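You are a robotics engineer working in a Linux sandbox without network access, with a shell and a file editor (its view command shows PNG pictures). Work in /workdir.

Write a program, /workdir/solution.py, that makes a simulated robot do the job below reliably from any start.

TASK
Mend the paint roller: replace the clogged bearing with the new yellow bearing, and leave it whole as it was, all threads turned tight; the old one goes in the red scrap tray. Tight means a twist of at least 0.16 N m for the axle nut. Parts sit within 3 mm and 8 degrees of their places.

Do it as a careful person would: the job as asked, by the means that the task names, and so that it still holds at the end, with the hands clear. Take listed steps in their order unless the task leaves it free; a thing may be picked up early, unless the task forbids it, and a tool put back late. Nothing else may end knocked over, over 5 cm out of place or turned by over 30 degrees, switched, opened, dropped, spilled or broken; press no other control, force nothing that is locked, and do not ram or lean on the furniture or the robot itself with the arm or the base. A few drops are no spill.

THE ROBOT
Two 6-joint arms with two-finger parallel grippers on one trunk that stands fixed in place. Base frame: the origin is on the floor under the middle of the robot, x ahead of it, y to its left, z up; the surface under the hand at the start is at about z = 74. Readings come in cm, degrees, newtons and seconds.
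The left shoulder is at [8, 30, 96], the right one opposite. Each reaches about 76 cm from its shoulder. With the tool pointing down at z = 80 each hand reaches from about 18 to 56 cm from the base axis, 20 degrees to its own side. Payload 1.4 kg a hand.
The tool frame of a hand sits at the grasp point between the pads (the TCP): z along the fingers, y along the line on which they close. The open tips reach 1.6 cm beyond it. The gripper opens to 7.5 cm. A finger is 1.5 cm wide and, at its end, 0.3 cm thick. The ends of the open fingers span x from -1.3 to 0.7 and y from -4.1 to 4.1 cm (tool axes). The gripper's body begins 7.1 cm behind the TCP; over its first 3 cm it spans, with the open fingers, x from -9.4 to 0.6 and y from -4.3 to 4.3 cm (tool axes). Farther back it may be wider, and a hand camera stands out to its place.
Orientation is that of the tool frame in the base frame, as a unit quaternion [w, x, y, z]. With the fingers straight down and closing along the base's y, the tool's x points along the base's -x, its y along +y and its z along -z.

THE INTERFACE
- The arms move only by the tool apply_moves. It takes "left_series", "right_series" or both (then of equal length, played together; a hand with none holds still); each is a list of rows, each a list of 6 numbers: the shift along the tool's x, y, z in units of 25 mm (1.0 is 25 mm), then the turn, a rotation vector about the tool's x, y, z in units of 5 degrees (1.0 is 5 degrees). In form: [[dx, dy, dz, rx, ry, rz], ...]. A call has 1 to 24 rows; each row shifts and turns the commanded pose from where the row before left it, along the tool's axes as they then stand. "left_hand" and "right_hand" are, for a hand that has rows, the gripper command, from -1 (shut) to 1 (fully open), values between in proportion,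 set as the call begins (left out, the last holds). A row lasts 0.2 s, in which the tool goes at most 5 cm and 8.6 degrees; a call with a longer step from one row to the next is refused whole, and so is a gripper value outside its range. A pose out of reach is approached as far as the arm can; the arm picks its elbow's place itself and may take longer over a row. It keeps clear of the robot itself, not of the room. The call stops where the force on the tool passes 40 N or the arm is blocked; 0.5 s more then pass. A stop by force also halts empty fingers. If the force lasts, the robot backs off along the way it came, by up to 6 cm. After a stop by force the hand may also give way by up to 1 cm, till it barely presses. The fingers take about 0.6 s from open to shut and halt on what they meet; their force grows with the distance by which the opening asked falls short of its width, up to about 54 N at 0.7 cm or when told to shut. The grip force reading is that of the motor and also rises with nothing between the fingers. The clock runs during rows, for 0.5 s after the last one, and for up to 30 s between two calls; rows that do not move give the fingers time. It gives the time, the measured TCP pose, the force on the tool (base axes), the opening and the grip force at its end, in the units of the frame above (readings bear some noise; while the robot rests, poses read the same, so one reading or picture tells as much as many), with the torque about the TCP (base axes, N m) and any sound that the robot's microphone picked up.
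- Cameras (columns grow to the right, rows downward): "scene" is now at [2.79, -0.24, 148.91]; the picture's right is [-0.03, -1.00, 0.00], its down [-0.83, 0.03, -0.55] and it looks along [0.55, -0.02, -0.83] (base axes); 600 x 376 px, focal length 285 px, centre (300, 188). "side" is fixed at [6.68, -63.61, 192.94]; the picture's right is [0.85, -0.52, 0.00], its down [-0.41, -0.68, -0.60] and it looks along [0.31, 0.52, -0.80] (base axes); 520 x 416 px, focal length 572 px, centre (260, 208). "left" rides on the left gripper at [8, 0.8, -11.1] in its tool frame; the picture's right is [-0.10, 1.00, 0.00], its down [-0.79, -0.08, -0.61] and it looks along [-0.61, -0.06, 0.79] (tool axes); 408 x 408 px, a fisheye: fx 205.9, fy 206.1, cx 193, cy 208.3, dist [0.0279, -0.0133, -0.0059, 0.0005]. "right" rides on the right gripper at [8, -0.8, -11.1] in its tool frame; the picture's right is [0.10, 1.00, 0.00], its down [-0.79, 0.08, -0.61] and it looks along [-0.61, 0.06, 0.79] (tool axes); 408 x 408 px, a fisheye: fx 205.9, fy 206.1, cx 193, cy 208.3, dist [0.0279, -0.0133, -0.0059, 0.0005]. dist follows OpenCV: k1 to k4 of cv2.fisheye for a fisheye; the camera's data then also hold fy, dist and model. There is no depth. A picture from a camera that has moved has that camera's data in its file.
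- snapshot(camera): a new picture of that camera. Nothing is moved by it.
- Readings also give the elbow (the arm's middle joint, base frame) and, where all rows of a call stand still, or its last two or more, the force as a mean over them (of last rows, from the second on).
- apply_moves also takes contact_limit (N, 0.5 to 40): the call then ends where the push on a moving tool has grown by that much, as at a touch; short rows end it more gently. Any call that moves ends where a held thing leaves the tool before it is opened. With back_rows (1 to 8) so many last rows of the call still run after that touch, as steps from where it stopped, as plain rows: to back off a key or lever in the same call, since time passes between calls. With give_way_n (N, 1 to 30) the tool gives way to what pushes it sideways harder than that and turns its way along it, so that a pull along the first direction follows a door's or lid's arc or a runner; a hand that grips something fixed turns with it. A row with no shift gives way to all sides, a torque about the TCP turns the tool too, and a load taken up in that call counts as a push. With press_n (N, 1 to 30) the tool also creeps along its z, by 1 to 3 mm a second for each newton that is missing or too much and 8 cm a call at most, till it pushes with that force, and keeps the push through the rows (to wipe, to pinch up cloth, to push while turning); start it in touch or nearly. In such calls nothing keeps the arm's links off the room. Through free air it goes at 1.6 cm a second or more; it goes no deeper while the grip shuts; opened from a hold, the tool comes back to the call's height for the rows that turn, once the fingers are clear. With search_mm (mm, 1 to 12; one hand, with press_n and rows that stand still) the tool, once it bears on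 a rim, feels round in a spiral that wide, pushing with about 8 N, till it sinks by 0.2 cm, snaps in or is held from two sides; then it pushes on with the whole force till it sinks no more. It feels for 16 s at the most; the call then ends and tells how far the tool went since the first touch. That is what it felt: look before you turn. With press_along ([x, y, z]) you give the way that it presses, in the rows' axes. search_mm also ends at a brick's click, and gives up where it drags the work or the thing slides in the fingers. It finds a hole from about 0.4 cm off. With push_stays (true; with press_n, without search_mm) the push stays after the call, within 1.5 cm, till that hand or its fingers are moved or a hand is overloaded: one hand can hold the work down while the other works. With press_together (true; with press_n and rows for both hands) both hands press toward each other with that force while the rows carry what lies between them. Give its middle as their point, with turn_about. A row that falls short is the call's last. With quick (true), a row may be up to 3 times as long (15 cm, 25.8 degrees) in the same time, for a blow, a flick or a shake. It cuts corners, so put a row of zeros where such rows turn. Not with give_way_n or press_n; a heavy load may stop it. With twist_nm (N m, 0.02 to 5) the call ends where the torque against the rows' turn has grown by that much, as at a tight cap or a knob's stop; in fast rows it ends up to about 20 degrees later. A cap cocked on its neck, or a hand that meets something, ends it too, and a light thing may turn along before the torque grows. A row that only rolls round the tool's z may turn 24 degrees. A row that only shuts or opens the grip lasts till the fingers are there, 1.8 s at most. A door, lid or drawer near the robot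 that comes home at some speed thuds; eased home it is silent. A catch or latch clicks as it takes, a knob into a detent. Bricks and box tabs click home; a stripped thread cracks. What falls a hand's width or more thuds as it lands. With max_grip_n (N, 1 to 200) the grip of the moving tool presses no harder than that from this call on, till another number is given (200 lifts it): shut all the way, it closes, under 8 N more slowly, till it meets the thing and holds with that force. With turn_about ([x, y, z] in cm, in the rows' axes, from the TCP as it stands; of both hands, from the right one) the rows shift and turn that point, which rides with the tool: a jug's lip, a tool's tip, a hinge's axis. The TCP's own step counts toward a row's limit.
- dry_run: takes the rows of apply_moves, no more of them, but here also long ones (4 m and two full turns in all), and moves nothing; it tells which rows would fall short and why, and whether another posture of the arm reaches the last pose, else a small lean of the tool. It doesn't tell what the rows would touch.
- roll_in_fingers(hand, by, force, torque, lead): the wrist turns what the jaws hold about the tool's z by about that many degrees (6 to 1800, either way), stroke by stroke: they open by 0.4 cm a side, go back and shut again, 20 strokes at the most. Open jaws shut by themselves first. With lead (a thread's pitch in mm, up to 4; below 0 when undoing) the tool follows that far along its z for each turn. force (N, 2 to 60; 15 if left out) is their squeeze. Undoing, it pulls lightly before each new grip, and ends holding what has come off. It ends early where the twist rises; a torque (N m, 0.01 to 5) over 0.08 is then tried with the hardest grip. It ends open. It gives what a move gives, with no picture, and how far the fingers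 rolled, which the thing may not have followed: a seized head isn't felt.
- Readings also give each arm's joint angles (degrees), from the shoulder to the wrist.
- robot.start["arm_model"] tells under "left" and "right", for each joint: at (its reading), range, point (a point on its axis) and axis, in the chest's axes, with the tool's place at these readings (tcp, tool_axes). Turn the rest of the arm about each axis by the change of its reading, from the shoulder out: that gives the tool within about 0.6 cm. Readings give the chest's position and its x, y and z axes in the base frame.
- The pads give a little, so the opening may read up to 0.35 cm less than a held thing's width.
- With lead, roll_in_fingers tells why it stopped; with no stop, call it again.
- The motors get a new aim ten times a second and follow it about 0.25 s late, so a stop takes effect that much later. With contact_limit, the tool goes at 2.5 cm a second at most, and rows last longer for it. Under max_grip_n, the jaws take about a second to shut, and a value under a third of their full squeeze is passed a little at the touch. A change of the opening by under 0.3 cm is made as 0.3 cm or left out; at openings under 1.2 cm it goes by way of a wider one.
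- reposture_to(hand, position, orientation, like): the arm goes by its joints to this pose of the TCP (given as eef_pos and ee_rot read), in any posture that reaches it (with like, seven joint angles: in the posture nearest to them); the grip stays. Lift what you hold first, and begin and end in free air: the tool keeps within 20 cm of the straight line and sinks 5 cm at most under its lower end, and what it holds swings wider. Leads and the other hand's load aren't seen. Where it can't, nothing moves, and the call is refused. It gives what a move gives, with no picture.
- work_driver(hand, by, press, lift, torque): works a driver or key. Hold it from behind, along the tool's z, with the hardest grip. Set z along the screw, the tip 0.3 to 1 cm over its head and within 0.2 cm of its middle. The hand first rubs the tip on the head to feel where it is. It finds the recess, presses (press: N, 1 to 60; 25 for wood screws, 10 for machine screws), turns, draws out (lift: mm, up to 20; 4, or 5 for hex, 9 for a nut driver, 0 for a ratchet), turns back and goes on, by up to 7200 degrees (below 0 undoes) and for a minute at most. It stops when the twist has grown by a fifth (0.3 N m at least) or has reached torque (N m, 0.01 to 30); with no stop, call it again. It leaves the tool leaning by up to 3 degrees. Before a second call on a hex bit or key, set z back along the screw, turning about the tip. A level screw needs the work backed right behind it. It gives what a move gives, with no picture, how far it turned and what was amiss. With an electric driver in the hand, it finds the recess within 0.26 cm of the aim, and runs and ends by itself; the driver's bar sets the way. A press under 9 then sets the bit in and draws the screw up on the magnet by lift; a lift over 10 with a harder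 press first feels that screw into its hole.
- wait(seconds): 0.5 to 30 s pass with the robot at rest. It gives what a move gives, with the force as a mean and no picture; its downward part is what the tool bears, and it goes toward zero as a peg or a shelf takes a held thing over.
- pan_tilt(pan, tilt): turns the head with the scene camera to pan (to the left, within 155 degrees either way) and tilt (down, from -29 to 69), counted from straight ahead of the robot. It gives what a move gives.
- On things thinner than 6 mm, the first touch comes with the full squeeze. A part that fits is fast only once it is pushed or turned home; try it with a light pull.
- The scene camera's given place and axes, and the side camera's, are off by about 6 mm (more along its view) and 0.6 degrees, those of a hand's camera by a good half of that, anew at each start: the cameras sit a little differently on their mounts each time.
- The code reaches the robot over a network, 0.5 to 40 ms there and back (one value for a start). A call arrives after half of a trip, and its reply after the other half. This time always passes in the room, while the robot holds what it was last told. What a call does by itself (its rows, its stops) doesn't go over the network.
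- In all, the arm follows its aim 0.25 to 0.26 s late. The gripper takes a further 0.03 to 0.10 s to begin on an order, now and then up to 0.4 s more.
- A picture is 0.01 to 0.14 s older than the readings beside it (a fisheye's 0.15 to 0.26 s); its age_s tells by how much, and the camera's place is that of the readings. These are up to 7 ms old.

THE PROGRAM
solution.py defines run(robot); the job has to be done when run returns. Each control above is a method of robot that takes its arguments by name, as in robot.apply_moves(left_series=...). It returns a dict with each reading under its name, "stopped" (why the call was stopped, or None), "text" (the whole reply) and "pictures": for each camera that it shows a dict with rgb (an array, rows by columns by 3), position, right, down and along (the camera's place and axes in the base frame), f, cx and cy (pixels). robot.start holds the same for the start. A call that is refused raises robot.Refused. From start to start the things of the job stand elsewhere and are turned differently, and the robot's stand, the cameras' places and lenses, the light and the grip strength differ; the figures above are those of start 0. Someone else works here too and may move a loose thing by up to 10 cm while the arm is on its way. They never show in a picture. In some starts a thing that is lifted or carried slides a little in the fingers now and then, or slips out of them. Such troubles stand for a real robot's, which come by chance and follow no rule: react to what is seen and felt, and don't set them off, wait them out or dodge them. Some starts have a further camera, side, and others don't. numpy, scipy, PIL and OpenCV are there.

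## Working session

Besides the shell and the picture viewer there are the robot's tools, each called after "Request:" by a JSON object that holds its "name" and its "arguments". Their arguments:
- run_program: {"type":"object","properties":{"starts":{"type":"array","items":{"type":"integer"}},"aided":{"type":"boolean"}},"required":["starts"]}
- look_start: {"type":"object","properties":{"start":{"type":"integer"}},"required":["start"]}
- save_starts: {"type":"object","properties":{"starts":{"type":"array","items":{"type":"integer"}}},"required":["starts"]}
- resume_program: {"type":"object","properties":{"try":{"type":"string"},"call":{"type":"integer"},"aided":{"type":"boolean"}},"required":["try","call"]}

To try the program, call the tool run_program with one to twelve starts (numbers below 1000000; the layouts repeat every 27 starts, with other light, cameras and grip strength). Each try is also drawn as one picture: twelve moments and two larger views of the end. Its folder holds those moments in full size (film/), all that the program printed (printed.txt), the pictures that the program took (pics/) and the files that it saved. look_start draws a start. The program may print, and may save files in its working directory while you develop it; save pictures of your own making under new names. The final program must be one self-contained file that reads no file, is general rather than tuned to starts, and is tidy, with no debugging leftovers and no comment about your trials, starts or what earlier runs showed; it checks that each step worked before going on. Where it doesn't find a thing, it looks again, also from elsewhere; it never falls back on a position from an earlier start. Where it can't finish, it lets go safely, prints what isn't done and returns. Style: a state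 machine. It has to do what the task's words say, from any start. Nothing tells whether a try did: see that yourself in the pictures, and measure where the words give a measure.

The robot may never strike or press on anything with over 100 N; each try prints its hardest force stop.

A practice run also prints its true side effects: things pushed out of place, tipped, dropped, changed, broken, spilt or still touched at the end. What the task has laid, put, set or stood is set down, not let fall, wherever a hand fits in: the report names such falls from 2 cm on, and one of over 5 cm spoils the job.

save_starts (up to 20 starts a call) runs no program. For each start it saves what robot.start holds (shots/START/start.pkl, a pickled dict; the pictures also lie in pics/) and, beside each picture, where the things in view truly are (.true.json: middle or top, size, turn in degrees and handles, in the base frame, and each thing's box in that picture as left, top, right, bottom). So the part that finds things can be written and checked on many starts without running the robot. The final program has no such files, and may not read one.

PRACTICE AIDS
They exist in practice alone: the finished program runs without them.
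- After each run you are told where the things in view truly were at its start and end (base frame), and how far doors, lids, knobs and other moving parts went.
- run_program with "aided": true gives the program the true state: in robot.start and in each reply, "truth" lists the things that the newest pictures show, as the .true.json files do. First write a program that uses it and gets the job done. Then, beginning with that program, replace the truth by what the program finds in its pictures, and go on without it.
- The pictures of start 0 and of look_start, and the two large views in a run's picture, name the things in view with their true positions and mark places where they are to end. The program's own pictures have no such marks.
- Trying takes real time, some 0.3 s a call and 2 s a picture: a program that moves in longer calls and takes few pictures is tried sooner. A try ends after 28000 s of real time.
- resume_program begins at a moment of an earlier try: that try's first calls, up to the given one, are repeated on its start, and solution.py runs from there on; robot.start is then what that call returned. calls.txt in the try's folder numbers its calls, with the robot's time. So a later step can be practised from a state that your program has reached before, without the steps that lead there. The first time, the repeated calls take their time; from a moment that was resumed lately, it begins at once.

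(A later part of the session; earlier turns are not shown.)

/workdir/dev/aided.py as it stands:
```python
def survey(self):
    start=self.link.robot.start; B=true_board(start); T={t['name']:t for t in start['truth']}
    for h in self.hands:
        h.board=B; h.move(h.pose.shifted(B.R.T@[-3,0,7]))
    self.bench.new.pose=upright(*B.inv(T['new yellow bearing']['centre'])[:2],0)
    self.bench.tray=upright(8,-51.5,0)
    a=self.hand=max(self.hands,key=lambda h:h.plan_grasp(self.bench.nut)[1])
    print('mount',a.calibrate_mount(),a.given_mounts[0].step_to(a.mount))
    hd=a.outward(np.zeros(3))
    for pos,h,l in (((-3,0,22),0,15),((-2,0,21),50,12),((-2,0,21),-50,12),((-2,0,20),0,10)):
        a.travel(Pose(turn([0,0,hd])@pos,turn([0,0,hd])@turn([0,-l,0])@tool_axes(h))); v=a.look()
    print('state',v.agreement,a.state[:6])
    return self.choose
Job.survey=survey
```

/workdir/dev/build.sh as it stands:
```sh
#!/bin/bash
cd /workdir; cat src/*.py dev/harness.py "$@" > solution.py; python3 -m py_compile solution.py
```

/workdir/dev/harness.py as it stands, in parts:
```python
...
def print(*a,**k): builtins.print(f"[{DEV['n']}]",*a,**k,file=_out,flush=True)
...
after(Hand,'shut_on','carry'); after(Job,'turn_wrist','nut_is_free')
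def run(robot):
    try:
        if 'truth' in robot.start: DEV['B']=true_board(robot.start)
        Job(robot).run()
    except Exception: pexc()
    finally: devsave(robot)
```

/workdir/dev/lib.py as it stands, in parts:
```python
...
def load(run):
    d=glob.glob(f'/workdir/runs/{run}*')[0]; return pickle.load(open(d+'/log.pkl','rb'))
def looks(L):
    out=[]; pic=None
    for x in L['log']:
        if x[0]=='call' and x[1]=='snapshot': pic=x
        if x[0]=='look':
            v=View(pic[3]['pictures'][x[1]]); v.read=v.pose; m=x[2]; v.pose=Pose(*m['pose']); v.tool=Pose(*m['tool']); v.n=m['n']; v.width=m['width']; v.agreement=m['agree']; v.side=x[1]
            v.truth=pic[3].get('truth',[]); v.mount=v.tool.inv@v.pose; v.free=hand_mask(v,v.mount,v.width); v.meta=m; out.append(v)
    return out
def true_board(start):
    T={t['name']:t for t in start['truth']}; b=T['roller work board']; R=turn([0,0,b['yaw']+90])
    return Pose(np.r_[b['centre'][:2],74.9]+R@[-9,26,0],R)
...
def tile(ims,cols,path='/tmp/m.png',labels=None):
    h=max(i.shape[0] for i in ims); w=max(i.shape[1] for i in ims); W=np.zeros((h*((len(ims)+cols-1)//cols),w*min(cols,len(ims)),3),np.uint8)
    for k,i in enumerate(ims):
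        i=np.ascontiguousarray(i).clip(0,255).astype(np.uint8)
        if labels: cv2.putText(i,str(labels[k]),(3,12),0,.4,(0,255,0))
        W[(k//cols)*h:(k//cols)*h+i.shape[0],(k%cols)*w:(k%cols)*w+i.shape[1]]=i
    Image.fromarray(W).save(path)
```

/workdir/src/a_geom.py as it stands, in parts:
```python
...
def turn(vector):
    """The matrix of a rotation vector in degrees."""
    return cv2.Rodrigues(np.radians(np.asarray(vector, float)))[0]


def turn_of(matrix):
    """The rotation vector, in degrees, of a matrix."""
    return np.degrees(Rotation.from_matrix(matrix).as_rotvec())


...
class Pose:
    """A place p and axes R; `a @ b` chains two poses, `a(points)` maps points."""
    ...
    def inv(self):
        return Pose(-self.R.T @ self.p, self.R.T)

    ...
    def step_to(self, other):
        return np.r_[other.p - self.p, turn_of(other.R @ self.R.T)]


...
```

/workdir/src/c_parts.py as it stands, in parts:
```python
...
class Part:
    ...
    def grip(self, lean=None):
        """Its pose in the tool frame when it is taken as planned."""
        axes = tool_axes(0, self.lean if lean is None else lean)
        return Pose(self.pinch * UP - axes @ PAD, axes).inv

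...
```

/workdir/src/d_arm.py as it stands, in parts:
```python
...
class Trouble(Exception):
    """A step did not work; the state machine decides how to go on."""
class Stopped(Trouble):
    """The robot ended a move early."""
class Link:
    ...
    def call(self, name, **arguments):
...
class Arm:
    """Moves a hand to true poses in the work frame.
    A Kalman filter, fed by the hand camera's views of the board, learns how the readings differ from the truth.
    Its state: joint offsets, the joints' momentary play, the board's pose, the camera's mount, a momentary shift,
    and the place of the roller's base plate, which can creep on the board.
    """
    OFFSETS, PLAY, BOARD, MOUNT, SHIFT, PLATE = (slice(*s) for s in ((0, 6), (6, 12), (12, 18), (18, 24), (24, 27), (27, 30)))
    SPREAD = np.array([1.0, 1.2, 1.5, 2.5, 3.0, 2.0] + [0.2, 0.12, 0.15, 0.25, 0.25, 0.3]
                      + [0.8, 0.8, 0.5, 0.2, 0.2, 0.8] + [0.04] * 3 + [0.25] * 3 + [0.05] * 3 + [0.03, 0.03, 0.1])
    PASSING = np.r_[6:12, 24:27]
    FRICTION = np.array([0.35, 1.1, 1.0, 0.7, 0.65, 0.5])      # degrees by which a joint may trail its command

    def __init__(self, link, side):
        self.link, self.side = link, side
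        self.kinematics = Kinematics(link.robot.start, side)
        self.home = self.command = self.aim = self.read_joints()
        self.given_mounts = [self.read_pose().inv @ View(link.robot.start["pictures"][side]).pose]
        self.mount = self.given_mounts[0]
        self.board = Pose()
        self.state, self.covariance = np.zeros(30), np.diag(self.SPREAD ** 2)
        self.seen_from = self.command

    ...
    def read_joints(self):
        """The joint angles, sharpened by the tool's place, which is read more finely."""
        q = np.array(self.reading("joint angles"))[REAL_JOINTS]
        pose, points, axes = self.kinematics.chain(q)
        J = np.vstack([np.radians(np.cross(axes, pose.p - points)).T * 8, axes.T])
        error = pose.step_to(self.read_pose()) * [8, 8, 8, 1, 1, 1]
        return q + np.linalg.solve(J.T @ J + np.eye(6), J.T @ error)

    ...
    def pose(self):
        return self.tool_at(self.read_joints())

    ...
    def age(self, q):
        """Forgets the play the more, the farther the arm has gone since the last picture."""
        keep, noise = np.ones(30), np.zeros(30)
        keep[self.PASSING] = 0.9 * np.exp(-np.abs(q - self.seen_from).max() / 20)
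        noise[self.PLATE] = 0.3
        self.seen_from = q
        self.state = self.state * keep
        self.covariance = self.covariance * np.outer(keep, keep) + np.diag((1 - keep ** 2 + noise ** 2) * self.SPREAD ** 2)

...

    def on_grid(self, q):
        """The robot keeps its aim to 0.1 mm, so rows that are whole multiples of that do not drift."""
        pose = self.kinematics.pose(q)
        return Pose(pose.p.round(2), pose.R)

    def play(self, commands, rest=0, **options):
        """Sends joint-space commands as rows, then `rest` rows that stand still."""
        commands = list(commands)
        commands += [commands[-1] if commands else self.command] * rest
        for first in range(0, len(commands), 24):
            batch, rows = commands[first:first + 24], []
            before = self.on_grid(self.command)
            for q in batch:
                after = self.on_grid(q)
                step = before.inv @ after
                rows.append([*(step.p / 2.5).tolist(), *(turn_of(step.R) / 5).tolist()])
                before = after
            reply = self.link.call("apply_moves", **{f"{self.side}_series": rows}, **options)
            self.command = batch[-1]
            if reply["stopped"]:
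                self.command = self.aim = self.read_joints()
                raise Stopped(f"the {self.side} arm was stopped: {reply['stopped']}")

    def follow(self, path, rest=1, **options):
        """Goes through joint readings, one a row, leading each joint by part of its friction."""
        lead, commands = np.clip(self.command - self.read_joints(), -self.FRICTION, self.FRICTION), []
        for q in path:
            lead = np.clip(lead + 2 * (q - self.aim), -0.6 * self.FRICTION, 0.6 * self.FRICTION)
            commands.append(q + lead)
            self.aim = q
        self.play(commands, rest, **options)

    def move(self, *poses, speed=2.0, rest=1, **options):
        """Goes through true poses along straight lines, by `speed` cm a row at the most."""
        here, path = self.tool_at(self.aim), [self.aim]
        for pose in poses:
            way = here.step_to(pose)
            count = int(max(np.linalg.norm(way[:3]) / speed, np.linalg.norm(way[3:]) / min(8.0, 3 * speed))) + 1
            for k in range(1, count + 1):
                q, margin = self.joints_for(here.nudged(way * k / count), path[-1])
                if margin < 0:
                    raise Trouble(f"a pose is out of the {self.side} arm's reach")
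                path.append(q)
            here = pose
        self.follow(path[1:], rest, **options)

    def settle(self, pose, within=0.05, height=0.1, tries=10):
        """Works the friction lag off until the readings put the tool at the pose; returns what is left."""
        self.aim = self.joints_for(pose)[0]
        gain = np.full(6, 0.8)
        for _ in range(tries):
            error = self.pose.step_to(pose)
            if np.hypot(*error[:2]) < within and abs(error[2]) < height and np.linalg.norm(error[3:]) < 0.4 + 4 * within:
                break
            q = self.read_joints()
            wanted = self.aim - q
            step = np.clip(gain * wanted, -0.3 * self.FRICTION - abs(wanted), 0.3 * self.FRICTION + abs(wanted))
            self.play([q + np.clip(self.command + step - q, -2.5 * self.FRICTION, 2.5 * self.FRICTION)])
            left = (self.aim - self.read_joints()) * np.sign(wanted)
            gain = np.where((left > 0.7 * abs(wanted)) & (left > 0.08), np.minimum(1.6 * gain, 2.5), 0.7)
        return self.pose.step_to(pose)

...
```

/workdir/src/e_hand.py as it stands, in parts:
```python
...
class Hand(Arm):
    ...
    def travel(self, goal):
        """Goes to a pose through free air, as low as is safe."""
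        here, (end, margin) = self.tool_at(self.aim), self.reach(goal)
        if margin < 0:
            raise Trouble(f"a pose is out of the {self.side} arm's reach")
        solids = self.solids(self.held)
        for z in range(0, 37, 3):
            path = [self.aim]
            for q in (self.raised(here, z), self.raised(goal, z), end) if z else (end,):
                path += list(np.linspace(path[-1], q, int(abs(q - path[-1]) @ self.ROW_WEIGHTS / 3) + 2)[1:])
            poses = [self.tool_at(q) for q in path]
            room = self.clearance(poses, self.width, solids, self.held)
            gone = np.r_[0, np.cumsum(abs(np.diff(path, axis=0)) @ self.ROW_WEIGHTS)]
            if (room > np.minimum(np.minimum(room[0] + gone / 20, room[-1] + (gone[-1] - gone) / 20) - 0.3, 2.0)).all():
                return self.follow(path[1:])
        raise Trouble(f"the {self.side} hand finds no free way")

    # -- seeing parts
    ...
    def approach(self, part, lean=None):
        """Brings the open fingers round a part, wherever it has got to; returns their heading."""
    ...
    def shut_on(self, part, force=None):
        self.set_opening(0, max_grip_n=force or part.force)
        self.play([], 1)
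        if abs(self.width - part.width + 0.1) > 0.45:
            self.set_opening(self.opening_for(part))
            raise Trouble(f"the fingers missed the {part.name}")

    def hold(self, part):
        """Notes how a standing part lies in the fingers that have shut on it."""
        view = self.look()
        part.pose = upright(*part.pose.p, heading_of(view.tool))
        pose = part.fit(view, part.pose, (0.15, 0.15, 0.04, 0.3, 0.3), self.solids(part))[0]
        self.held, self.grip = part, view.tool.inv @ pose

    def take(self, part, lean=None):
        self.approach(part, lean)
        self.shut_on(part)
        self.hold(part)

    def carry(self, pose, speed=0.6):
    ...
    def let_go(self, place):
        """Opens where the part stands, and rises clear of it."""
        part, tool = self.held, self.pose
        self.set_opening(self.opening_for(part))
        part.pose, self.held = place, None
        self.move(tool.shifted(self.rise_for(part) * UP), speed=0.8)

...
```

```bash
cd /workdir && python3 - <<'E'
s=open('src/d_arm.py').read()
a=s.index('    def on_grid(self'); b=s.index('    def move(self')
s=s[:a]+'''    def play(self, commands, rest=0, **options):
        """Sends joint-space commands as rows, then `rest` rows that stand still.

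        The robot takes rows to 0.1 mm and 0.01 degrees, so they are rounded here, where the rounding can be made up for.
        """
        commands = list(commands)
        commands += [commands[-1] if commands else self.command] * rest
        for first in range(0, len(commands), 24):
            rows, sent = [], self.sent
            for q in commands[first:first + 24]:
                step = sent.inv @ self.kinematics.pose(q)
                shift, rotation = step.p.round(2), turn_of(step.R).round(2)
                rows.append([*(shift / 2.5).tolist(), *(rotation / 5).tolist()])
                sent = sent @ Pose(shift, turn(rotation))
            reply = self.link.call("apply_moves", **{f"{self.side}_series": rows}, **options)
            self.command, self.sent = q, sent
            if reply["stopped"]:
                self.command = self.aim = self.read_joints()
                self.sent = self.kinematics.pose(self.command)
                raise Stopped(f"the {self.side} arm was stopped: {reply['stopped']}")

    def trail_range(self, share):
        """That share of the range within which the joints trail their commands."""
        middle, half = self.trail.mean(0), (self.trail[1] - self.trail[0]) / 2
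        return middle - share * half, middle + share * half

    def learn_trail(self, last_way):
        """Notes how far the joints that have just gone some way through free air trail their commands."""
        moved = np.array([last_way < -1.0, last_way > 1.0])
        self.trail += 0.25 * moved * (self.command - self.read_joints() - self.trail)
        self.trail[1] = np.maximum(self.trail[1], self.trail[0] + 0.5 * self.FRICTION)

    def follow(self, path, rest=1, **options):
        """Goes through joint readings, one a row, leading each joint by most of its friction."""
        lead, commands = self.command - self.aim, []
        for q in path:
            lead = np.clip(lead + 3 * (q - self.aim), *self.trail_range(0.85))
            commands.append(q + lead)
            self.aim = q
        self.play(commands, rest, **options)

'''+s[b:]
s=s.replace('''        self.home = self.command = self.aim = self.read_joints()
''','''        self.home = self.command = self.aim = self.read_joints()
        self.sent = self.kinematics.pose(self.command)
        self.trail = np.array([-self.FRICTION, self.FRICTION])
''')
s=s.replace("FRICTION = np.array([0.35, 1.1, 1.0, 0.7, 0.65, 0.5])      # degrees by which a joint may trail its command","FRICTION = np.array([0.25, 0.85, 0.7, 0.6, 0.5, 0.5])      # about the degrees by which a joint trails its command")
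s=s.replace("step = np.clip(gain * wanted, -0.3 * self.FRICTION - abs(wanted), 0.3 * self.FRICTION + abs(wanted))","step = np.clip(gain * wanted, -0.4 * self.FRICTION - abs(wanted), 0.4 * self.FRICTION + abs(wanted))")
s=s.replace("np.clip(self.command + step - q, -2.5 * self.FRICTION, 2.5 * self.FRICTION)","np.clip(self.command + step - q, *self.trail_range(2.8))")
s=s.replace("noise[self.PLATE] = 0.3","noise[self.PLATE] = 1.0")
open('src/d_arm.py','w').write(s)
s=open('src/e_hand.py').read()
s=s.replace('''                return self.follow(path[1:])
''','''                self.follow(path[1:])
                return self.learn_trail(path[-1] - path[max(-3, -len(path))])
''')
s=s.replace('''        self.approach(part, lean)
        self.shut_on(part)
        self.hold(part)
''','''        for _ in range(3):
            self.approach(part, lean)
            self.shut_on(part)
            self.hold(part)
            x, _, z = (part.grip(lean).inv @ self.grip).p
            if abs(x) < 0.3 and abs(z) < (0.15 if part.height < 5 else 0.6):
                return
            self.let_go(part.pose)
        raise Trouble(f"the fingers get no good hold of the {part.name}")
''')
open('src/e_hand.py','w').write(s)
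s=open('dev/harness.py').read()
s=s.replace("def run(robot):","""_settle=Arm.settle
def _settle2(self,pose,*a,**k):
    n=DEV['n']; e0=self.pose.step_to(pose); e=_settle(self,pose,*a,**k); print('      settle',DEV['n']-n,'calls',e0[:3],'->',e[:3],'%.1f deg'%np.linalg.norm(e[3:])); return e
Arm.settle=_settle2
def run(robot):""")
open('dev/harness.py','w').write(s)
E
dev/build.sh dev/aided.py
```

```text
(no output)
```

Request:
{"name": "run_program", "arguments": {"starts": [10], "aided": true}}

```text
start 10: the program ran to its end; ended at 620 s after 501 calls; force stops 0; side effects: none; picture: runs/017_start10/film.png
truly, at the start (base frame, cm): new yellow bearing middle [43.2, 0.7, 75.7], turned 127.0 degrees; short roller sleeve middle [43.0, 23.0, 83.3], turned -90.0 degrees; black end bearing middle [43.0, 23.0, 88.3], turned -90.0 degrees; axle nut middle [43.0, 23.0, 89.7], turned -90.0 degrees; clogged bearing middle [43.0, 23.0, 78.7], turned -90.0 degrees; roller scrap top [51.0, -28.5, 75.3], turned -90.0 degrees; red scrap tray middle [51.0, -28.5, 76.0], turned -90.0 degrees; clamped roller frame middle [50.7, 23.0, 82.6], turned -90.0 degrees; roller work board middle [52.0, -3.0, 74.4], turned -90.0 degrees; wax pot middle [74.7, 32.0, 77.1], turned -90.0 degrees; green touch-up pot middle [74.7, 24.0, 77.5], turned -90.0 degrees
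truly, at the end (base frame, cm): new yellow bearing middle [43.2, 0.7, 75.7], turned 127.0 degrees; orange roller core middle [52.5, -2.0, 80.4], turned -178.0 degrees; short roller sleeve middle [39.2, -13.3, 79.8], turned 163.0 degrees; black end bearing middle [52.7, 9.1, 75.4], turned -137.0 degrees; axle nut middle [45.0, 10.0, 75.6], turned -111.0 degrees; clogged bearing middle [52.5, -2.0, 75.7], turned -152.0 degrees; roller scrap top [51.0, -28.5, 75.3], turned -90.0 degrees; clamped roller frame middle [50.8, 23.0, 82.6], turned -90.0 degrees; red scrap tray middle [51.0, -28.5, 76.0], turned -90.0 degrees; roller work board middle [52.0, -3.0, 74.4], turned -90.0 degrees; green touch-up pot middle [74.7, 24.0, 77.5], turned -90.0 degrees; wax pot middle [74.7, 32.0, 77.1], turned -90.0 degrees; orange touch-up pot middle [84.7, 24.0, 77.5], turned -90.0 degrees
```

```bash
cd /workdir && cut -c1-190 runs/017_start10/out.txt | grep -v '^    \|^  File' | awk '/turn_wrist|shut_on/{c++; if (c<46 && c%7>0) next} {print}' | sed 's/  */ /g' | head -230
```

```text
[3] mount True [ 0.13 0.22 -0.44 0.15 0.2 -0.05]
[3] travel [-2.95 0.56 22. ]
[6] travel [-1.97 0.37 21. ]
[9] travel [-1.97 0.37 21. ]
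[12] travel [-1.97 0.37 20. ]
[15] state 0.9724409448818898 [ 0.36 -0.27 0.05 0.53 1.07 -0.45]
[15] unscrew
[15] approach nut
[16] travel [-0.15 0.03 18.64]
[19] fit nut [-0.06 0.05 14. ] tilt 0.1 moved [-0.06 0.05 0. ] agree 0.84 col 1.00 | err [-0.06 0.05 -0.05] tilt 0 foot 14.0
[19] settle 0 calls [-0.03 0.13 0.01] -> [-0.03 0.13 0.01] 0.3 deg
[22] settle 2 calls [ 0.02 0.12 -0.25] -> [-0. -0. 0.11] 0.4 deg
[24] fit nut [-0.06 0.05 14. ] tilt 0.1 moved [ 0. -0. 0.] agree 0.83 col 0.86 | err [-0.06 0.05 -0.05] tilt 0 foot 14.0
[34] settle 10 calls [-0.03 0.03 -0.18] -> [ 0.13 -0.07 0.2 ] 0.3 deg
[39] settle 3 calls [ 0.36 -0.22 0.23] -> [0.03 0.13 0. ] 0.5 deg
[46] settle 2 calls [-0.29 0.08 -0.17] -> [-0.04 0.05 -0.08] 0.2 deg
[51] after turn_wrist tcp [-0.21 0.3 16.18] lag [ 0.4 -0.6 -0.1 0.3 -0.3 -0.3] F [1.2, 0.1, -1.0] T [0.06, -0.08, 0.05] w 3.67 0.1
[54] settle 3 calls [ 0.14 -0.1 0. ] -> [-0.05 0.01 -0.13] 0.2 deg
[61] settle 2 calls [-0.18 0.08 -0.17] -> [-0.02 0.04 -0.09] 0.2 deg
[66] fit nut [-0.09 0.02 14.22] tilt 0.1 moved [-0.03 -0.03 -0.03] agree 0.92 col 1.00 | err [-0.09 0.02 -0.03] tilt 0 foot 14.2
[71] settle 3 calls [ 0.16 -0.11 0.25] -> [-0.14 0.1 -0.22] 0.3 deg
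[73] after shut_on tcp [-0.21 0.01 16.51] lag [-0.1 -0.8 0.1 -0.4 -0.2 -0.7] F [3.6, 0.3, 0.0] T [-0.02, 0.12, -0.01] w 2.56 45.7
[79] settle 3 calls [-0.12 0.06 -0.16] -> [0.13 0.05 0.02] 0.3 deg
[87] settle 3 calls [ 0.21 -0.22 0.04] -> [-0.18 0.03 -0.26] 0.4 deg
[90] after turn_wrist tcp [-0.18 -0.21 16.74] lag [-0.2 -0.2 -0.2 0.1 0.8 0.7] F [-3.9, 0.7, -2.9] T [-0.26, -0.34, -0.05] w 2.41 45.7
[95] settle 3 calls [-0.08 -0.04 -0.19] -> [0.14 0.09 0.03] 0.3 deg
[100] fit nut [-0.11 0.01 14.46] tilt 0.1 moved [-0.02 -0.01 -0.04] agree 0.92 col 1.00 | err [-0.1 0.01 0.01] tilt 0 foot 14.5
[105] settle 3 calls [ 0.12 -0.09 0.22] -> [ 0.12 0.05 -0.08] 0.4 deg
[110] after turn_wrist tcp [-0.05 0.13 16.77] lag [ 0.2 -0.1 -0. 0.1 -0.4 -0.3] F [-3.8, 0.5, -2.2] T [0.02, -0.08, 0.07] w 3.67 0.0
[113] settle 3 calls [-0.06 0.03 -0.15] -> [0.28 0.04 0.43] 0.5 deg
[121] settle 3 calls [ 0.17 -0.02 0.25] -> [ 0.12 -0.02 0.08] 0.4 deg
[127] settle 1 calls [ 0.07 -0.12 0.03] -> [-0. 0.02 -0.07] 0.2 deg
[129] after shut_on tcp [-0.22 0.13 16.8 ] lag [ 0.2 -0.6 -0.4 -0.1 -0.5 -0.4] F [-0.5, -0.3, -0.4] T [-0.02, -0.07, 0.01] w 2.58 46.7
[132] fit nut [-0.1 -0.03 14.72] tilt 0.1 moved [ 0. -0.04 -0.03] agree 0.95 col 1.00 | err [-0.1 -0.02 0.07] tilt 0 foot 14.7
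[137] settle 3 calls [-0.11 -0.09 -0.13] -> [ 0.05 0.08 -0.04] 0.1 deg
[145] settle 3 calls [ 0.26 -0.14 0.05] -> [ 0.02 0.09 -0.12] 0.3 deg
[148] after turn_wrist tcp [-0.18 -0.23 17.09] lag [-0.2 0. -0.3 0.2 0.8 0.5] F [0.3, -0.8, 0.7] T [-0.15, -0.2, -0.07] w 2.55 45.6
[153] settle 3 calls [-0.21 0.03 -0.13] -> [ 0.12 -0. -0.03] 0.3 deg
[158] fit nut [-0.14 -0.09 14.9 ] tilt 0.1 moved [-0.04 -0.06 -0.04] agree 0.85 col 0.99 | err [-0.14 0.01 0.05] tilt 0 foot 14.8
[159] after nut_is_free part [-0. 0.07 15.54] lag [-0.1 -0.7 -0.5 0.5 0.6 0.3] F [-1.8, 0.7, -2.6] T [-0.07, -0.07, -0.05] w 2.56 45.2
[159] lift_off
[160] after carry part [ 0.07 0.03 16.11] lag [-0.2 -0.6 -0.2 0.3 -0.2 0.3] F [-6.2, 0.9, -4.0] T [-0.07, -0.04, -0.07] w 2.56 45.2
[162] fit nut [ 0.15 0.17 16.08] tilt 0.6 moved [ 0.01 0.04 -0.04] agree 0.70 col 0.98 | err [-0.15 -0.02 0.03] tilt 0 foot 16.0
[162] set_down [ 2. -13. 0.]
[162] travel [ 1.71 -12.87 4.65]
[166] fit nut [ 2.06 -12.69 2.49] tilt 0.7 moved [ 0.04 -0.03 -0.02] agree 1.00 col 0.93 | err [-0.03 0.1 0.04] tilt 1 foot 2.4
[167] after carry part [ 1.87 -12.96 0.64] lag [ 0.1 0.8 0.6 -1. -0.6 -0.1] F [-0.9, 0.5, 0.9] T [0.06, 0.03, 0.01] w 2.56 44.8
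[167] align [ 2. -13. 0.5] 0.2 2
[167] settle 0 calls [ 0.13 -0.03 -0.14] -> [ 0.13 -0.03 -0.14] 0.3 deg
[169] fit nut [ 1.93 -12.82 0.59] tilt 0.6 moved [ 0.02 -0.02 -0.03] agree 1.00 col 0.90 | err [-0.07 0.07 -0.06] tilt 1 foot 0.6
[170] after carry part [ 1.94 -12.95 -0.01] lag [ 0.2 0.8 1. -1.6 -0.5 -0. ] F [3.3, -1.3, 3.4] T [0.1, 0.08, -0.01] w 2.56 45.1
[172] fit nut [ 1.97 -12.92 -0.04] tilt 0.6 moved [ 0.01 -0.01 -0.02] agree 1.00 col 0.91 | err [-0.03 0.07 -0.09] tilt 1 foot 0.0
[172] let_go [ 1.97 -12.92 0. ]
[176] fit nut [ 1.96 -12.92 -0.02] tilt 0.0 moved [-0. 0. -0.02] agree 0.80 col 0.95 | err [-0.04 0.08 0.03] tilt 0 foot 0.0
[176] take_off
[176] approach end bearing None
[177] travel [-0.15 0.03 18.39]
[181] fit end bearing [-0.05 -0.03 12.87] tilt 0.2 moved [-0.05 -0.03 -0.03] agree 0.81 col 0.98 | err [-0.05 0.07 0.02] tilt 0 foot 12.9
[182] settle 1 calls [-0.07 0.32 0.24] -> [-0.06 0.11 0.21] 0.3 deg
[184] settle 1 calls [ 0.01 0.1 -0.33] -> [0.03 0. 0.07] 0.2 deg
[186] fit end bearing [-0.03 -0.07 12.86] tilt 0.3 moved [ 0.02 -0.04 -0.04] agree 0.70 col 0.98 | err [-0.02 0.03 0.01] tilt 0 foot 12.9
[196] settle 10 calls [ 0.08 -0.01 -0.25] -> [ 0.13 -0.02 0.1 ] 0.0 deg
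[198] after shut_on tcp [-0.27 0.08 15.31] lag [-0.2 -0.6 0.3 -0.4 -0.2 -0.3] F [-1.3, -1.1, -1.4] T [0.0, -0.02, 0.03] w 4.58 16.1
[200] fit end bearing [ 0.03 0.06 12.88] tilt 0.1 moved [ 0.06 0.14 -0.02] agree 0.60 col 0.99 | err [-0.07 0.06 -0.07] tilt 1 foot 12.9
[200] lift_off
[201] after carry part [-0.06 0.12 15.71] lag [-0.2 -1.2 -0.7 0.5 0.1 -0.3] F [0.9, 0.2, -2.9] T [-0.03, -0.05, 0.02] w 4.58 15.8
[203] fit end bearing [ 0.02 0.06 15.63] tilt 1.8 moved [ 0.06 -0.05 -0.05] agree 1.00 col 0.93 | err [ 0.04 0.05 -0.12] tilt 1 foot 15.7
[203] set_down [ 10. -14. 0.]
[203] travel [ 9.61 -13.8 4.93]
[207] low board agreement 0.56
[207] fit end bearing [ 9.81 -13.68 2.25] tilt 0.4 moved [-0.05 0.01 -0.01] agree 0.07 col 0.12 | err [ 0.31 -0.08 -0.2 ] tilt 48 foot 0.2
[208] after carry part [ 9.91 -13.95 0.84] lag [ 0.2 1.3 -0.3 -0.4 -0.4 0.4] F [-6.0, 2.5, 1.8] T [0.03, -0.01, -0.01] w 4.46 16.9
[208] align [ 10. -14. 0.5] 0.2 2
[218] settle 10 calls [ 0.09 -0.05 -0.34] -> [ 0.29 -0.12 0.08] 0.8 deg
[220] low board agreement 0.43
[220] fit end bearing [ 9.78 -13.91 0.47] tilt 0.8 moved [ 0.09 -0.03 0.03] agree 0.23 col 0.28 | err [ 0.19 -0.11 0.02] tilt 25 foot -0.8
[225] settle 5 calls [ 0.28 -0.1 0.06] -> [-0.04 0. -0.01] 0.2 deg
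[227] low board agreement 0.47
[227] fit end bearing [ 10.02 -13.96 0.49] tilt 0.3 moved [-0.05 0.03 -0.02] agree 0.21 col 0.30 | err [0.12 0.05 0.04] tilt 24 foot -0.8
[228] after carry part [ 10.1 -14.06 0.42] lag [-0. 1.4 0.5 -1. -0.1 -0.2] F [-5.3, 2.4, 3.4] T [0.0, -0.03, -0.03] w 4.28 16.6
[230] low board agreement 0.53
[230] fit end bearing [ 10.15 -14.01 0.39] tilt 0.3 moved [ 0.01 -0. -0.01] agree 0.23 col 0.30 | err [ 0.15 -0.01 0.04] tilt 24 foot -0.8
[230] let_go [ 10.14 -14. 0. ]
[234] low board agreement 0.51
[234] fit end bearing [ 9.68 -13.81 -0.05] tilt 0.3 moved [-0.46 0.19 -0.05] agree 0.92 col 0.85 | err [-0.01 0.09 -0. ] tilt 0 foot 0.0
[234] take_off
[234] approach sleeve None
[235] travel [-0.52 0.1 18.27]
[239] fit sleeve [-0.2 0.23 3.58] tilt 0.6 moved [-0.2 0.23 0.08] agree 0.80 col 0.85 | err [-0.15 0.04 0.03] tilt 0 foot 3.5
[240] settle 1 calls [-0.17 0.37 -0.16] -> [-0.07 0.1 -0.14] 0.3 deg
[244] settle 3 calls [ 0.03 0.08 -0.33] -> [-0.01 0.02 0.13] 0.2 deg
[246] fit sleeve [-0.25 0.25 3.52] tilt 0.3 moved [-0.05 0.03 0.02] agree 0.75 col 0.60 | err [-0.18 0.06 -0.03] tilt 0 foot 3.5
[247] settle 1 calls [-0.1 0.04 -0.14] -> [ 0.01 0.01 -0.03] 0.3 deg
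[249] after shut_on tcp [-0.76 0.38 11.2 ] lag [ 0.1 0.4 0.3 -0.4 0.2 0. ] F [-1.1, 0.0, 0.8] T [0.01, 0.01, 0.0] w 5.36 16.7
[251] fit sleeve [-0.27 0.26 3.52] tilt 0.3 moved [-0.01 0.01 0.02] agree 0.76 col 0.69 | err [-0.18 0.08 -0.03] tilt 0 foot 3.5
[251] lift_off
[252] after carry part [-0.55 0.23 5.15] lag [ 0.2 -0.8 -0.8 0.3 0.5 0.2] F [-0.4, 0.7, -3.2] T [-0.03, -0.08, -0.01] w 5.3 16.7
[252] align [-0.27 0.27 5.32] 0.12 2
[253] settle 1 calls [0.22 0.04 0.16] -> [0.04 0.02 0.03] 0.3 deg
[255] fit sleeve [-0.48 0.42 5.19] tilt 1.0 moved [-0.12 0.05 -0.06] agree 0.48 col 0.78 | err [-0.66 0.14 1.34] tilt 1 foot 3.8
[261] settle 6 calls [ 0.34 -0.17 0.12] -> [0.04 0.04 0.05] 0.3 deg
[263] fit sleeve [-0.43 0.24 5.24] tilt 0.6 moved [-0.1 0.03 -0.03] agree 0.49 col 0.77 | err [-0.68 0.23 1.29] tilt 1 foot 3.9
[264] after carry part [-0.62 0.3 6.71] lag [-0.2 -1.1 -0.8 0.4 0. 0.1] F [0.1, 0.0, -2.6] T [-0.02, -0.05, -0.04] w 5.3 16.1
[264] align [-0.27 0.27 7.11] 0.12 2
[268] settle 4 calls [0.25 0.02 0.4 ] -> [ 0.06 -0.02 -0.03] 0.4 deg
[270] fit sleeve [-0.69 0.33 6.88] tilt 1.0 moved [-0.29 0.07 -0.21] agree 0.66 col 0.70 | err [-0.9 0.22 1.03] tilt 0 foot 5.8
[280] settle 10 calls [ 0.32 -0.04 0.21] -> [0.31 0.01 0.21] 1.1 deg
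[282] fit sleeve [-0.73 0.33 6.93] tilt 1.6 moved [-0.05 0.01 -0.01] agree 0.73 col 0.69 | err [-0.89 0.2 1.08] tilt 0 foot 5.8
[283] after carry part [-0.67 0.32 8.58] lag [ 0. -1.3 -0.3 -0.4 0.2 -0.4] F [3.5, -0.2, -2.9] T [-0.12, 0.05, 0.03] w 5.3 16.1
[283] align [-0.27 0.27 8.9 ] 0.12 2
[293] settle 10 calls [0.24 0.01 0.32] -> [ 0.27 -0.08 0.1 ] 0.6 deg
[295] fit sleeve [-0.65 0.34 8.76] tilt 0.9 moved [-0.01 0.01 -0.02] agree 0.66 col 0.70 | err [-0.97 0.22 1.01] tilt 0 foot 7.7
[305] settle 10 calls [ 0.26 -0.05 0.11] -> [0.27 0. 0.04] 0.7 deg
[307] fit sleeve [-0.65 0.3 8.8 ] tilt 1.2 moved [-0. 0. -0.04] agree 0.66 col 0.69 | err [-0.95 0.28 0.94] tilt 1 foot 7.8
[308] after carry part [-0.68 0.35 10.43] lag [-0.2 -0.7 -1. 0.2 -0.5 -0.3] F [-2.2, -0.3, -3.7] T [0.03, -0.02, 0.03] w 5.3 16.4
[308] align [-0.27 0.27 10.69] 0.12 2
[318] settle 10 calls [ 0.31 -0.06 0.26] -> [ 0.17 -0.02 0.09] 0.4 deg
[320] fit sleeve [-0.52 0.3 10.66] tilt 0.9 moved [ 0. -0. 0.03] agree 0.57 col 0.72 | err [-0.84 0.19 1.01] tilt 1 foot 9.6
[330] settle 10 calls [ 0.11 -0.02 0.03] -> [ 0.16 -0.04 0.08] 0.6 deg
[332] fit sleeve [-0.53 0.31 10.55] tilt 0.5 moved [-0. 0. -0.03] agree 0.63 col 0.72 | err [-0.89 0.21 1. ] tilt 1 foot 9.5
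[333] after carry part [-0.54 0.42 12.14] lag [ 0.1 -0.8 -1.1 0.6 -0.1 0.3] F [-0.1, 0.2, -2.9] T [0.05, -0.1, 0.05] w 5.3 16.9
[333] align [-0.27 0.27 12.47] 0.12 2
[334] settle 1 calls [ 0.19 -0.14 0.33] -> [ 0.06 -0.05 -0.02] 0.3 deg
[336] fit sleeve [-0.35 0.33 12.42] tilt 0.4 moved [ 0. -0. -0.06] agree 0.64 col 0.72 | err [-0.91 0.23 0.87] tilt 2 foot 11.4
[337] after carry part [-0.29 0.28 14.03] lag [ 0.1 -1.3 -0.4 0.3 0. 0.1] F [-0.7, -0.3, -2.8] T [0.03, -0.03, 0.01] w 5.3 16.3
[337] align [-0.27 0.27 14.26] 0.12 2
[338] settle 1 calls [-0.05 -0.01 0.23] -> [-0.01 0.03 0.11] 0.4 deg
[340] fit sleeve [-0.26 0.31 14.17] tilt 0.3 moved [ 0.02 -0. -0. ] agree 0.60 col 0.71 | err [-0.94 0.2 0.92] tilt 2 foot 13.1
[341] after carry part [-0.43 0.25 15.68] lag [ 0.3 -0.9 -1. 0.7 0. 0.1] F [-0.4, -0.5, -3.1] T [0.03, -0.09, 0.04] w 5.3 16.2
[343] fit sleeve [-0.38 0.23 15.56] tilt 0.9 moved [ 0.05 -0.01 -0.11] agree 0.61 col 0.69 | err [-0.8 0.22 0.81] tilt 2 foot 14.6
[343] set_down [ -4. -36. 0.]
[343] travel [ -4.15 -35.83 10.69]
[348] fit sleeve [ -4.27 -35.61 2.17] tilt 1.0 moved [ 0.01 0.02 -0.08] agree 0.42 col 0.84 | err [-0.34 0.42 1.42] tilt 0 foot 0.7
[349] after carry part [ -4.36 -35.86 1.46] lag [ 0. 1.3 1.5 -3. -0.5 0. ] F [1.4, -2.3, 7.2] T [0.21, 0.14, 0.0] w 5.28 16.0
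[349] align [ -4. -36. 0.5] 0.2 2
[359] settle 10 calls [ 0.29 -0.07 -0.96] -> [ 0.13 -0.19 -0.91] 0.7 deg
[361] fit sleeve [ -4.21 -35.86 1.4 ] tilt 0.3 moved [ 0.02 0. -0.07] agree 0.41 col 0.82 | err [-0.3 0.42 1.35] tilt 0 foot 0.0
[371] settle 10 calls [ 0.23 -0.07 -0.99] -> [ 0.1 -0.09 -0.95] 0.5 deg
[373] fit sleeve [ -4.21 -35.85 1.38] tilt 0.3 moved [ 0.01 0.03 -0.09] agree 0.38 col 0.79 | err [-0.42 0.47 1.43] tilt 0 foot 0.0
[374] after carry part [ -4.22 -36. 1.48] lag [-0.3 2.1 2. -3.7 0.4 -0.6] F [-1.9, -0.6, 10.2] T [0.18, 0.23, 0.05] w 5.28 16.3
[376] fit sleeve [ -4.18 -35.93 1.37] tilt 0.1 moved [ 0.01 0.02 -0.08] agree 0.40 col 0.80 | err [-0.37 0.37 1.42] tilt 0 foot 0.0
[376] let_go [ -4.19 -35.95 0. ]
[380] fit sleeve [ -3.89 -36.26 0.08] tilt 0.3 moved [ 0.3 -0.31 0.08] agree 0.90 col 0.89 | err [0. 0.07 0.13] tilt 0 foot 0.0
[380] take_off
[380] approach core None
[381] travel [-0.52 0.1 18.27]
[386] fit core [0.18 0.08 3.55] tilt 0.9 moved [0.18 0.08 0.05] agree 0.69 col 0.91 | err [ 0.26 -0.04 -0.45] tilt 2 foot 4.0
[387] settle 1 calls [ 0.13 0.1 -0.3 ] -> [-0.03 0.09 -0.13] 0.3 deg
[389] settle 1 calls [-0.09 0.16 -0.41] -> [-0.07 0.01 -0.23] 0.2 deg
[391] fit core [0.35 0.04 3.62] tilt 0.6 moved [ 0.18 -0.04 0.12] agree 0.74 col 0.72 | err [ 0.49 -0.12 -0.38] tilt 2 foot 4.0
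[401] settle 10 calls [ 0.12 0.03 -0.5 ] -> [ 0.15 -0.04 0.05] 0.2 deg
[403] after shut_on tcp [-0.32 0.21 11.18] lag [ 0.2 -0.3 -0.1 0.5 0.1 0. ] F [1.3, -0.8, 0.0] T [0.04, 0.0, 0.03] w 3.42 17.0
[405] fit core [0.41 0.02 3.57] tilt 0.2 moved [ 0.06 -0.02 0.07] agree 0.59 col 0.86 | err [ 0.51 -0.16 -0.43] tilt 2 foot 4.0
[405] lift_off
[406] after carry part [0.4 0.07 6.38] lag [ 0.2 -1.3 -0.5 0.5 0.5 -0.2] F [1.1, 0.3, -3.5] T [-0.08, -0.07, 0.04] w 3.42 16.4
[406] align [0.43 0.05 6.69] 0.12 2
[407] settle 1 calls [-0.03 -0.01 0.3 ] -> [ 0. 0.04 -0.09] 0.4 deg
[409] fit core [0.33 0.07 6.8 ] tilt 1.0 moved [-0.06 0.01 0.08] agree 0.76 col 0.86 | err [ 0.35 -0.08 -0.4 ] tilt 1 foot 7.1
[413] settle 4 calls [ 0.22 -0.09 -0.12] -> [0.04 0.01 0.02] 0.1 deg
[415] fit core [0.37 0.03 6.73] tilt 0.5 moved [-0.05 0. 0.05] agree 0.77 col 0.84 | err [ 0.24 -0.03 -0.37] tilt 0 foot 7.1
[416] after carry part [0.33 0.09 9.46] lag [ 0.3 -1.2 -0.7 0.6 0.5 0.2] F [-0.1, 1.1, -2.3] T [-0.03, -0.06, -0.03] w 3.42 16.3
[416] align [0.43 0.05 9.81] 0.12 2
[417] settle 1 calls [ 0.04 -0.03 0.34] -> [ 0.07 -0.03 0.01] 0.5 deg
[419] fit core [0.25 0.09 9.8 ] tilt 0.3 moved [-0.05 0.01 0.05] agree 0.81 col 0.84 | err [ 0.17 -0.02 -0.3 ] tilt 1 foot 10.1
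[429] settle 10 calls [ 0.19 -0.03 0.01] -> [ 0.06 0. -0.15] 0.3 deg
[431] fit core [0.23 0.09 9.98] tilt 0.5 moved [-0.13 0.05 0.05] agree 0.78 col 0.84 | err [ 0.07 0.07 -0.22] tilt 1 foot 10.2
[432] after carry part [ 0.13 0.09 12.5 ] lag [-0.2 -1.1 -0.9 0.3 -0.2 -0.3] F [0.9, -0.4, -3.0] T [0.01, -0.05, 0.03] w 3.4 16.4
[432] align [ 0.43 0.05 12.93] 0.12 2
[442] settle 10 calls [ 0.2 -0.03 0.42] -> [ 0.15 -0.06 0.05] 0.4 deg
[444] fit core [ 0.13 0.08 12.97] tilt 0.6 moved [-0.09 0.02 0.05] agree 0.77 col 0.86 | err [-0.02 0.07 -0.23] tilt 2 foot 13.1
[454] settle 10 calls [ 0.23 -0.01 -0.05] -> [ 0.21 -0.08 0.13] 0.6 deg
[456] fit core [ 0.09 0.1 12.86] tilt 0.4 moved [-0.06 0.02 0.04] agree 0.75 col 0.87 | err [-0.07 0.1 -0.14] tilt 2 foot 13.0
[457] after carry part [ 0.07 0.14 15.66] lag [-0.1 0.2 -1. 0.2 -0.4 0.3] F [-3.5, 0.6, -3.6] T [0.06, -0.09, -0.02] w 3.4 16.8
[459] fit core [ 0.07 0.14 15.66] tilt 0.8 moved [-0.04 0.01 0.02] agree 0.84 col 0.86 | err [-0.17 0.03 -0.14] tilt 2 foot 15.7
[459] set_down [ 11. -26. 0.]
[459] travel [ 10.93 -25.93 9.74]
[463] fit core [ 10.7 -25.66 2.24] tilt 0.4 moved [-0.19 0.12 -0.03] agree 0.24 col 0.88 | err [ 0.13 -0.15 -0.26] tilt 19 foot 1.9
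[464] after carry part [ 10.97 -25.93 1.12] lag [ 0.3 0.7 1.5 -2. -0.4 0.1] F [5.7, -2.4, 5.0] T [0.1, 0.21, -0.01] w 3.38 17.3
[464] align [ 11. -26. 0.5] 0.2 2
[474] settle 10 calls [ 0. -0.08 -0.62] -> [-0.04 0.02 -0.6 ] 0.1 deg
[476] fit core [ 10.9 -25.84 1.05] tilt 0.5 moved [-0.19 0.13 -0.03] agree 0.24 col 0.87 | err [ 0.17 -0.01 -0.25] tilt 19 foot 0.7
[486] settle 10 calls [-0.07 -0.03 -0.6 ] -> [-0.07 0.06 -0.14] 0.4 deg
[488] fit core [ 10.91 -26.03 0.6 ] tilt 0.9 moved [-0.18 0.12 -0.04] agree 0.25 col 0.87 | err [ 0.16 -0.08 -0.2 ] tilt 19 foot 0.3
[489] after carry part [ 11.3 -26.22 0.59] lag [ 0.2 1.2 0.9 -0.9 0.4 -0. ] F [4.9, -4.4, 5.8] T [0.13, 0.27, 0.03] w 3.38 16.9
[491] fit core [ 11.11 -26.15 0.59] tilt 1.3 moved [-0.18 0.13 -0.02] agree 0.22 col 0.86 | err [ 0.23 -0.07 -0.21] tilt 19 foot 0.3
[491] let_go [ 11.3 -26.28 0. ]
[495] fit core [ 9.83 -25.1 0.08] tilt 0.2 moved [-1.46 1.18 0.08] agree 0.85 col 1.00 | err [ 0.32 -0.11 -0.42] tilt 0 foot 0.5
[495] take_off
[495] approach clogged bearing None
[496] travel [-0.15 -0.25 18.36]
[501] fit clogged bearing [ 1.11 -0.37 3. ] tilt 0.0 moved [ 1.11 -0.37 -0. ] agree 0.31 col 0.46 | err [-8.4 24.63 3.05] tilt 0 foot 0.0
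[501] Traceback (most recent call last):
<run_path>.Trouble: the clogged bearing is not where it was
```

```bash
cd /workdir && cat > /tmp/t.py <<'E'
exec(open('/workdir/dev/lib.py').read())
L=load('017'); V={v.n:v for v in looks(L)}; B=true_board(L['start'])
ns=[251,255,270,295,320,343,386,409,419,444,459,463]
for n in ns:
    print(n,*[(t['name'][:12],B.inv(t['centre']).round(1).tolist(),t['tilt']) for t in V[n].truth if any(k in t['name'] for k in('core','sleeve','clogged'))])
tile([V[n].rgb[30:330,70:330] for n in ns],6,labels=ns)
E
python3 /tmp/t.py
```

```text
251 ('orange rolle', [-0.1, 0.3, 9.1], 2) ('short roller', [-0.1, 0.2, 8.5], 0) ('clogged bear', [0.0, -0.1, 3.9], 0)
255 ('orange rolle', [-0.1, 0.2, 9.1], 2) ('short roller', [0.1, 0.3, 8.8], 1) ('clogged bear', [0.0, 0.0, 3.9], 1)
270 ('orange rolle', [0.2, 0.1, 9.1], 2) ('short roller', [0.3, 0.1, 10.8], 0) ('clogged bear', [0.0, 0.0, 3.9], 4)
295 ('orange rolle', [0.3, 0.1, 9.1], 3) ('short roller', [0.4, 0.1, 12.7], 0) ('clogged bear', [0.0, 0.0, 3.9], 4)
320 ('orange rolle', [0.3, 0.0, 9.1], 3) ('short roller', [0.4, 0.1, 14.6], 1) ('clogged bear', [0.0, 0.0, 3.9], 5)
343 ('orange rolle', [-0.1, 0.2, 9.0], 2) ('short roller', [0.5, 0.0, 19.7], 2) ('clogged bear', [0.0, 0.0, 3.8], 0)
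386 ('orange rolle', [-0.1, 0.2, 9.0], 2) ('short roller', [-3.9, -36.3, 4.9], 0) ('clogged bear', [0.0, -0.1, 3.8], 0)
409 ('orange rolle', [-0.1, 0.2, 12.2], 1) ('short roller', [-3.9, -36.3, 4.9], 0) ('clogged bear', [0.0, 0.0, 7.0], 0)
419 ('orange rolle', [0.1, 0.1, 15.1], 1) ('short roller', [-3.9, -36.3, 4.9], 0) ('clogged bear', [0.0, 0.0, 9.9], 2)
444 ('orange rolle', [0.2, 0.0, 18.2], 2) ('short roller', [-3.9, -36.3, 4.9], 0) ('clogged bear', [0.1, 0.0, 13.0], 3)
459 ('orange rolle', [0.3, 0.1, 20.8], 2) ('short roller', [-3.8, -36.3, 4.9], 0) ('clogged bear', [0.1, 0.0, 15.6], 3)
463 ('orange rolle', [10.6, -25.5, 7.5], 19) ('short roller', [-3.8, -36.3, 4.9], 0) ('clogged bear', [9.2, -24.6, 2.6], 20)
```

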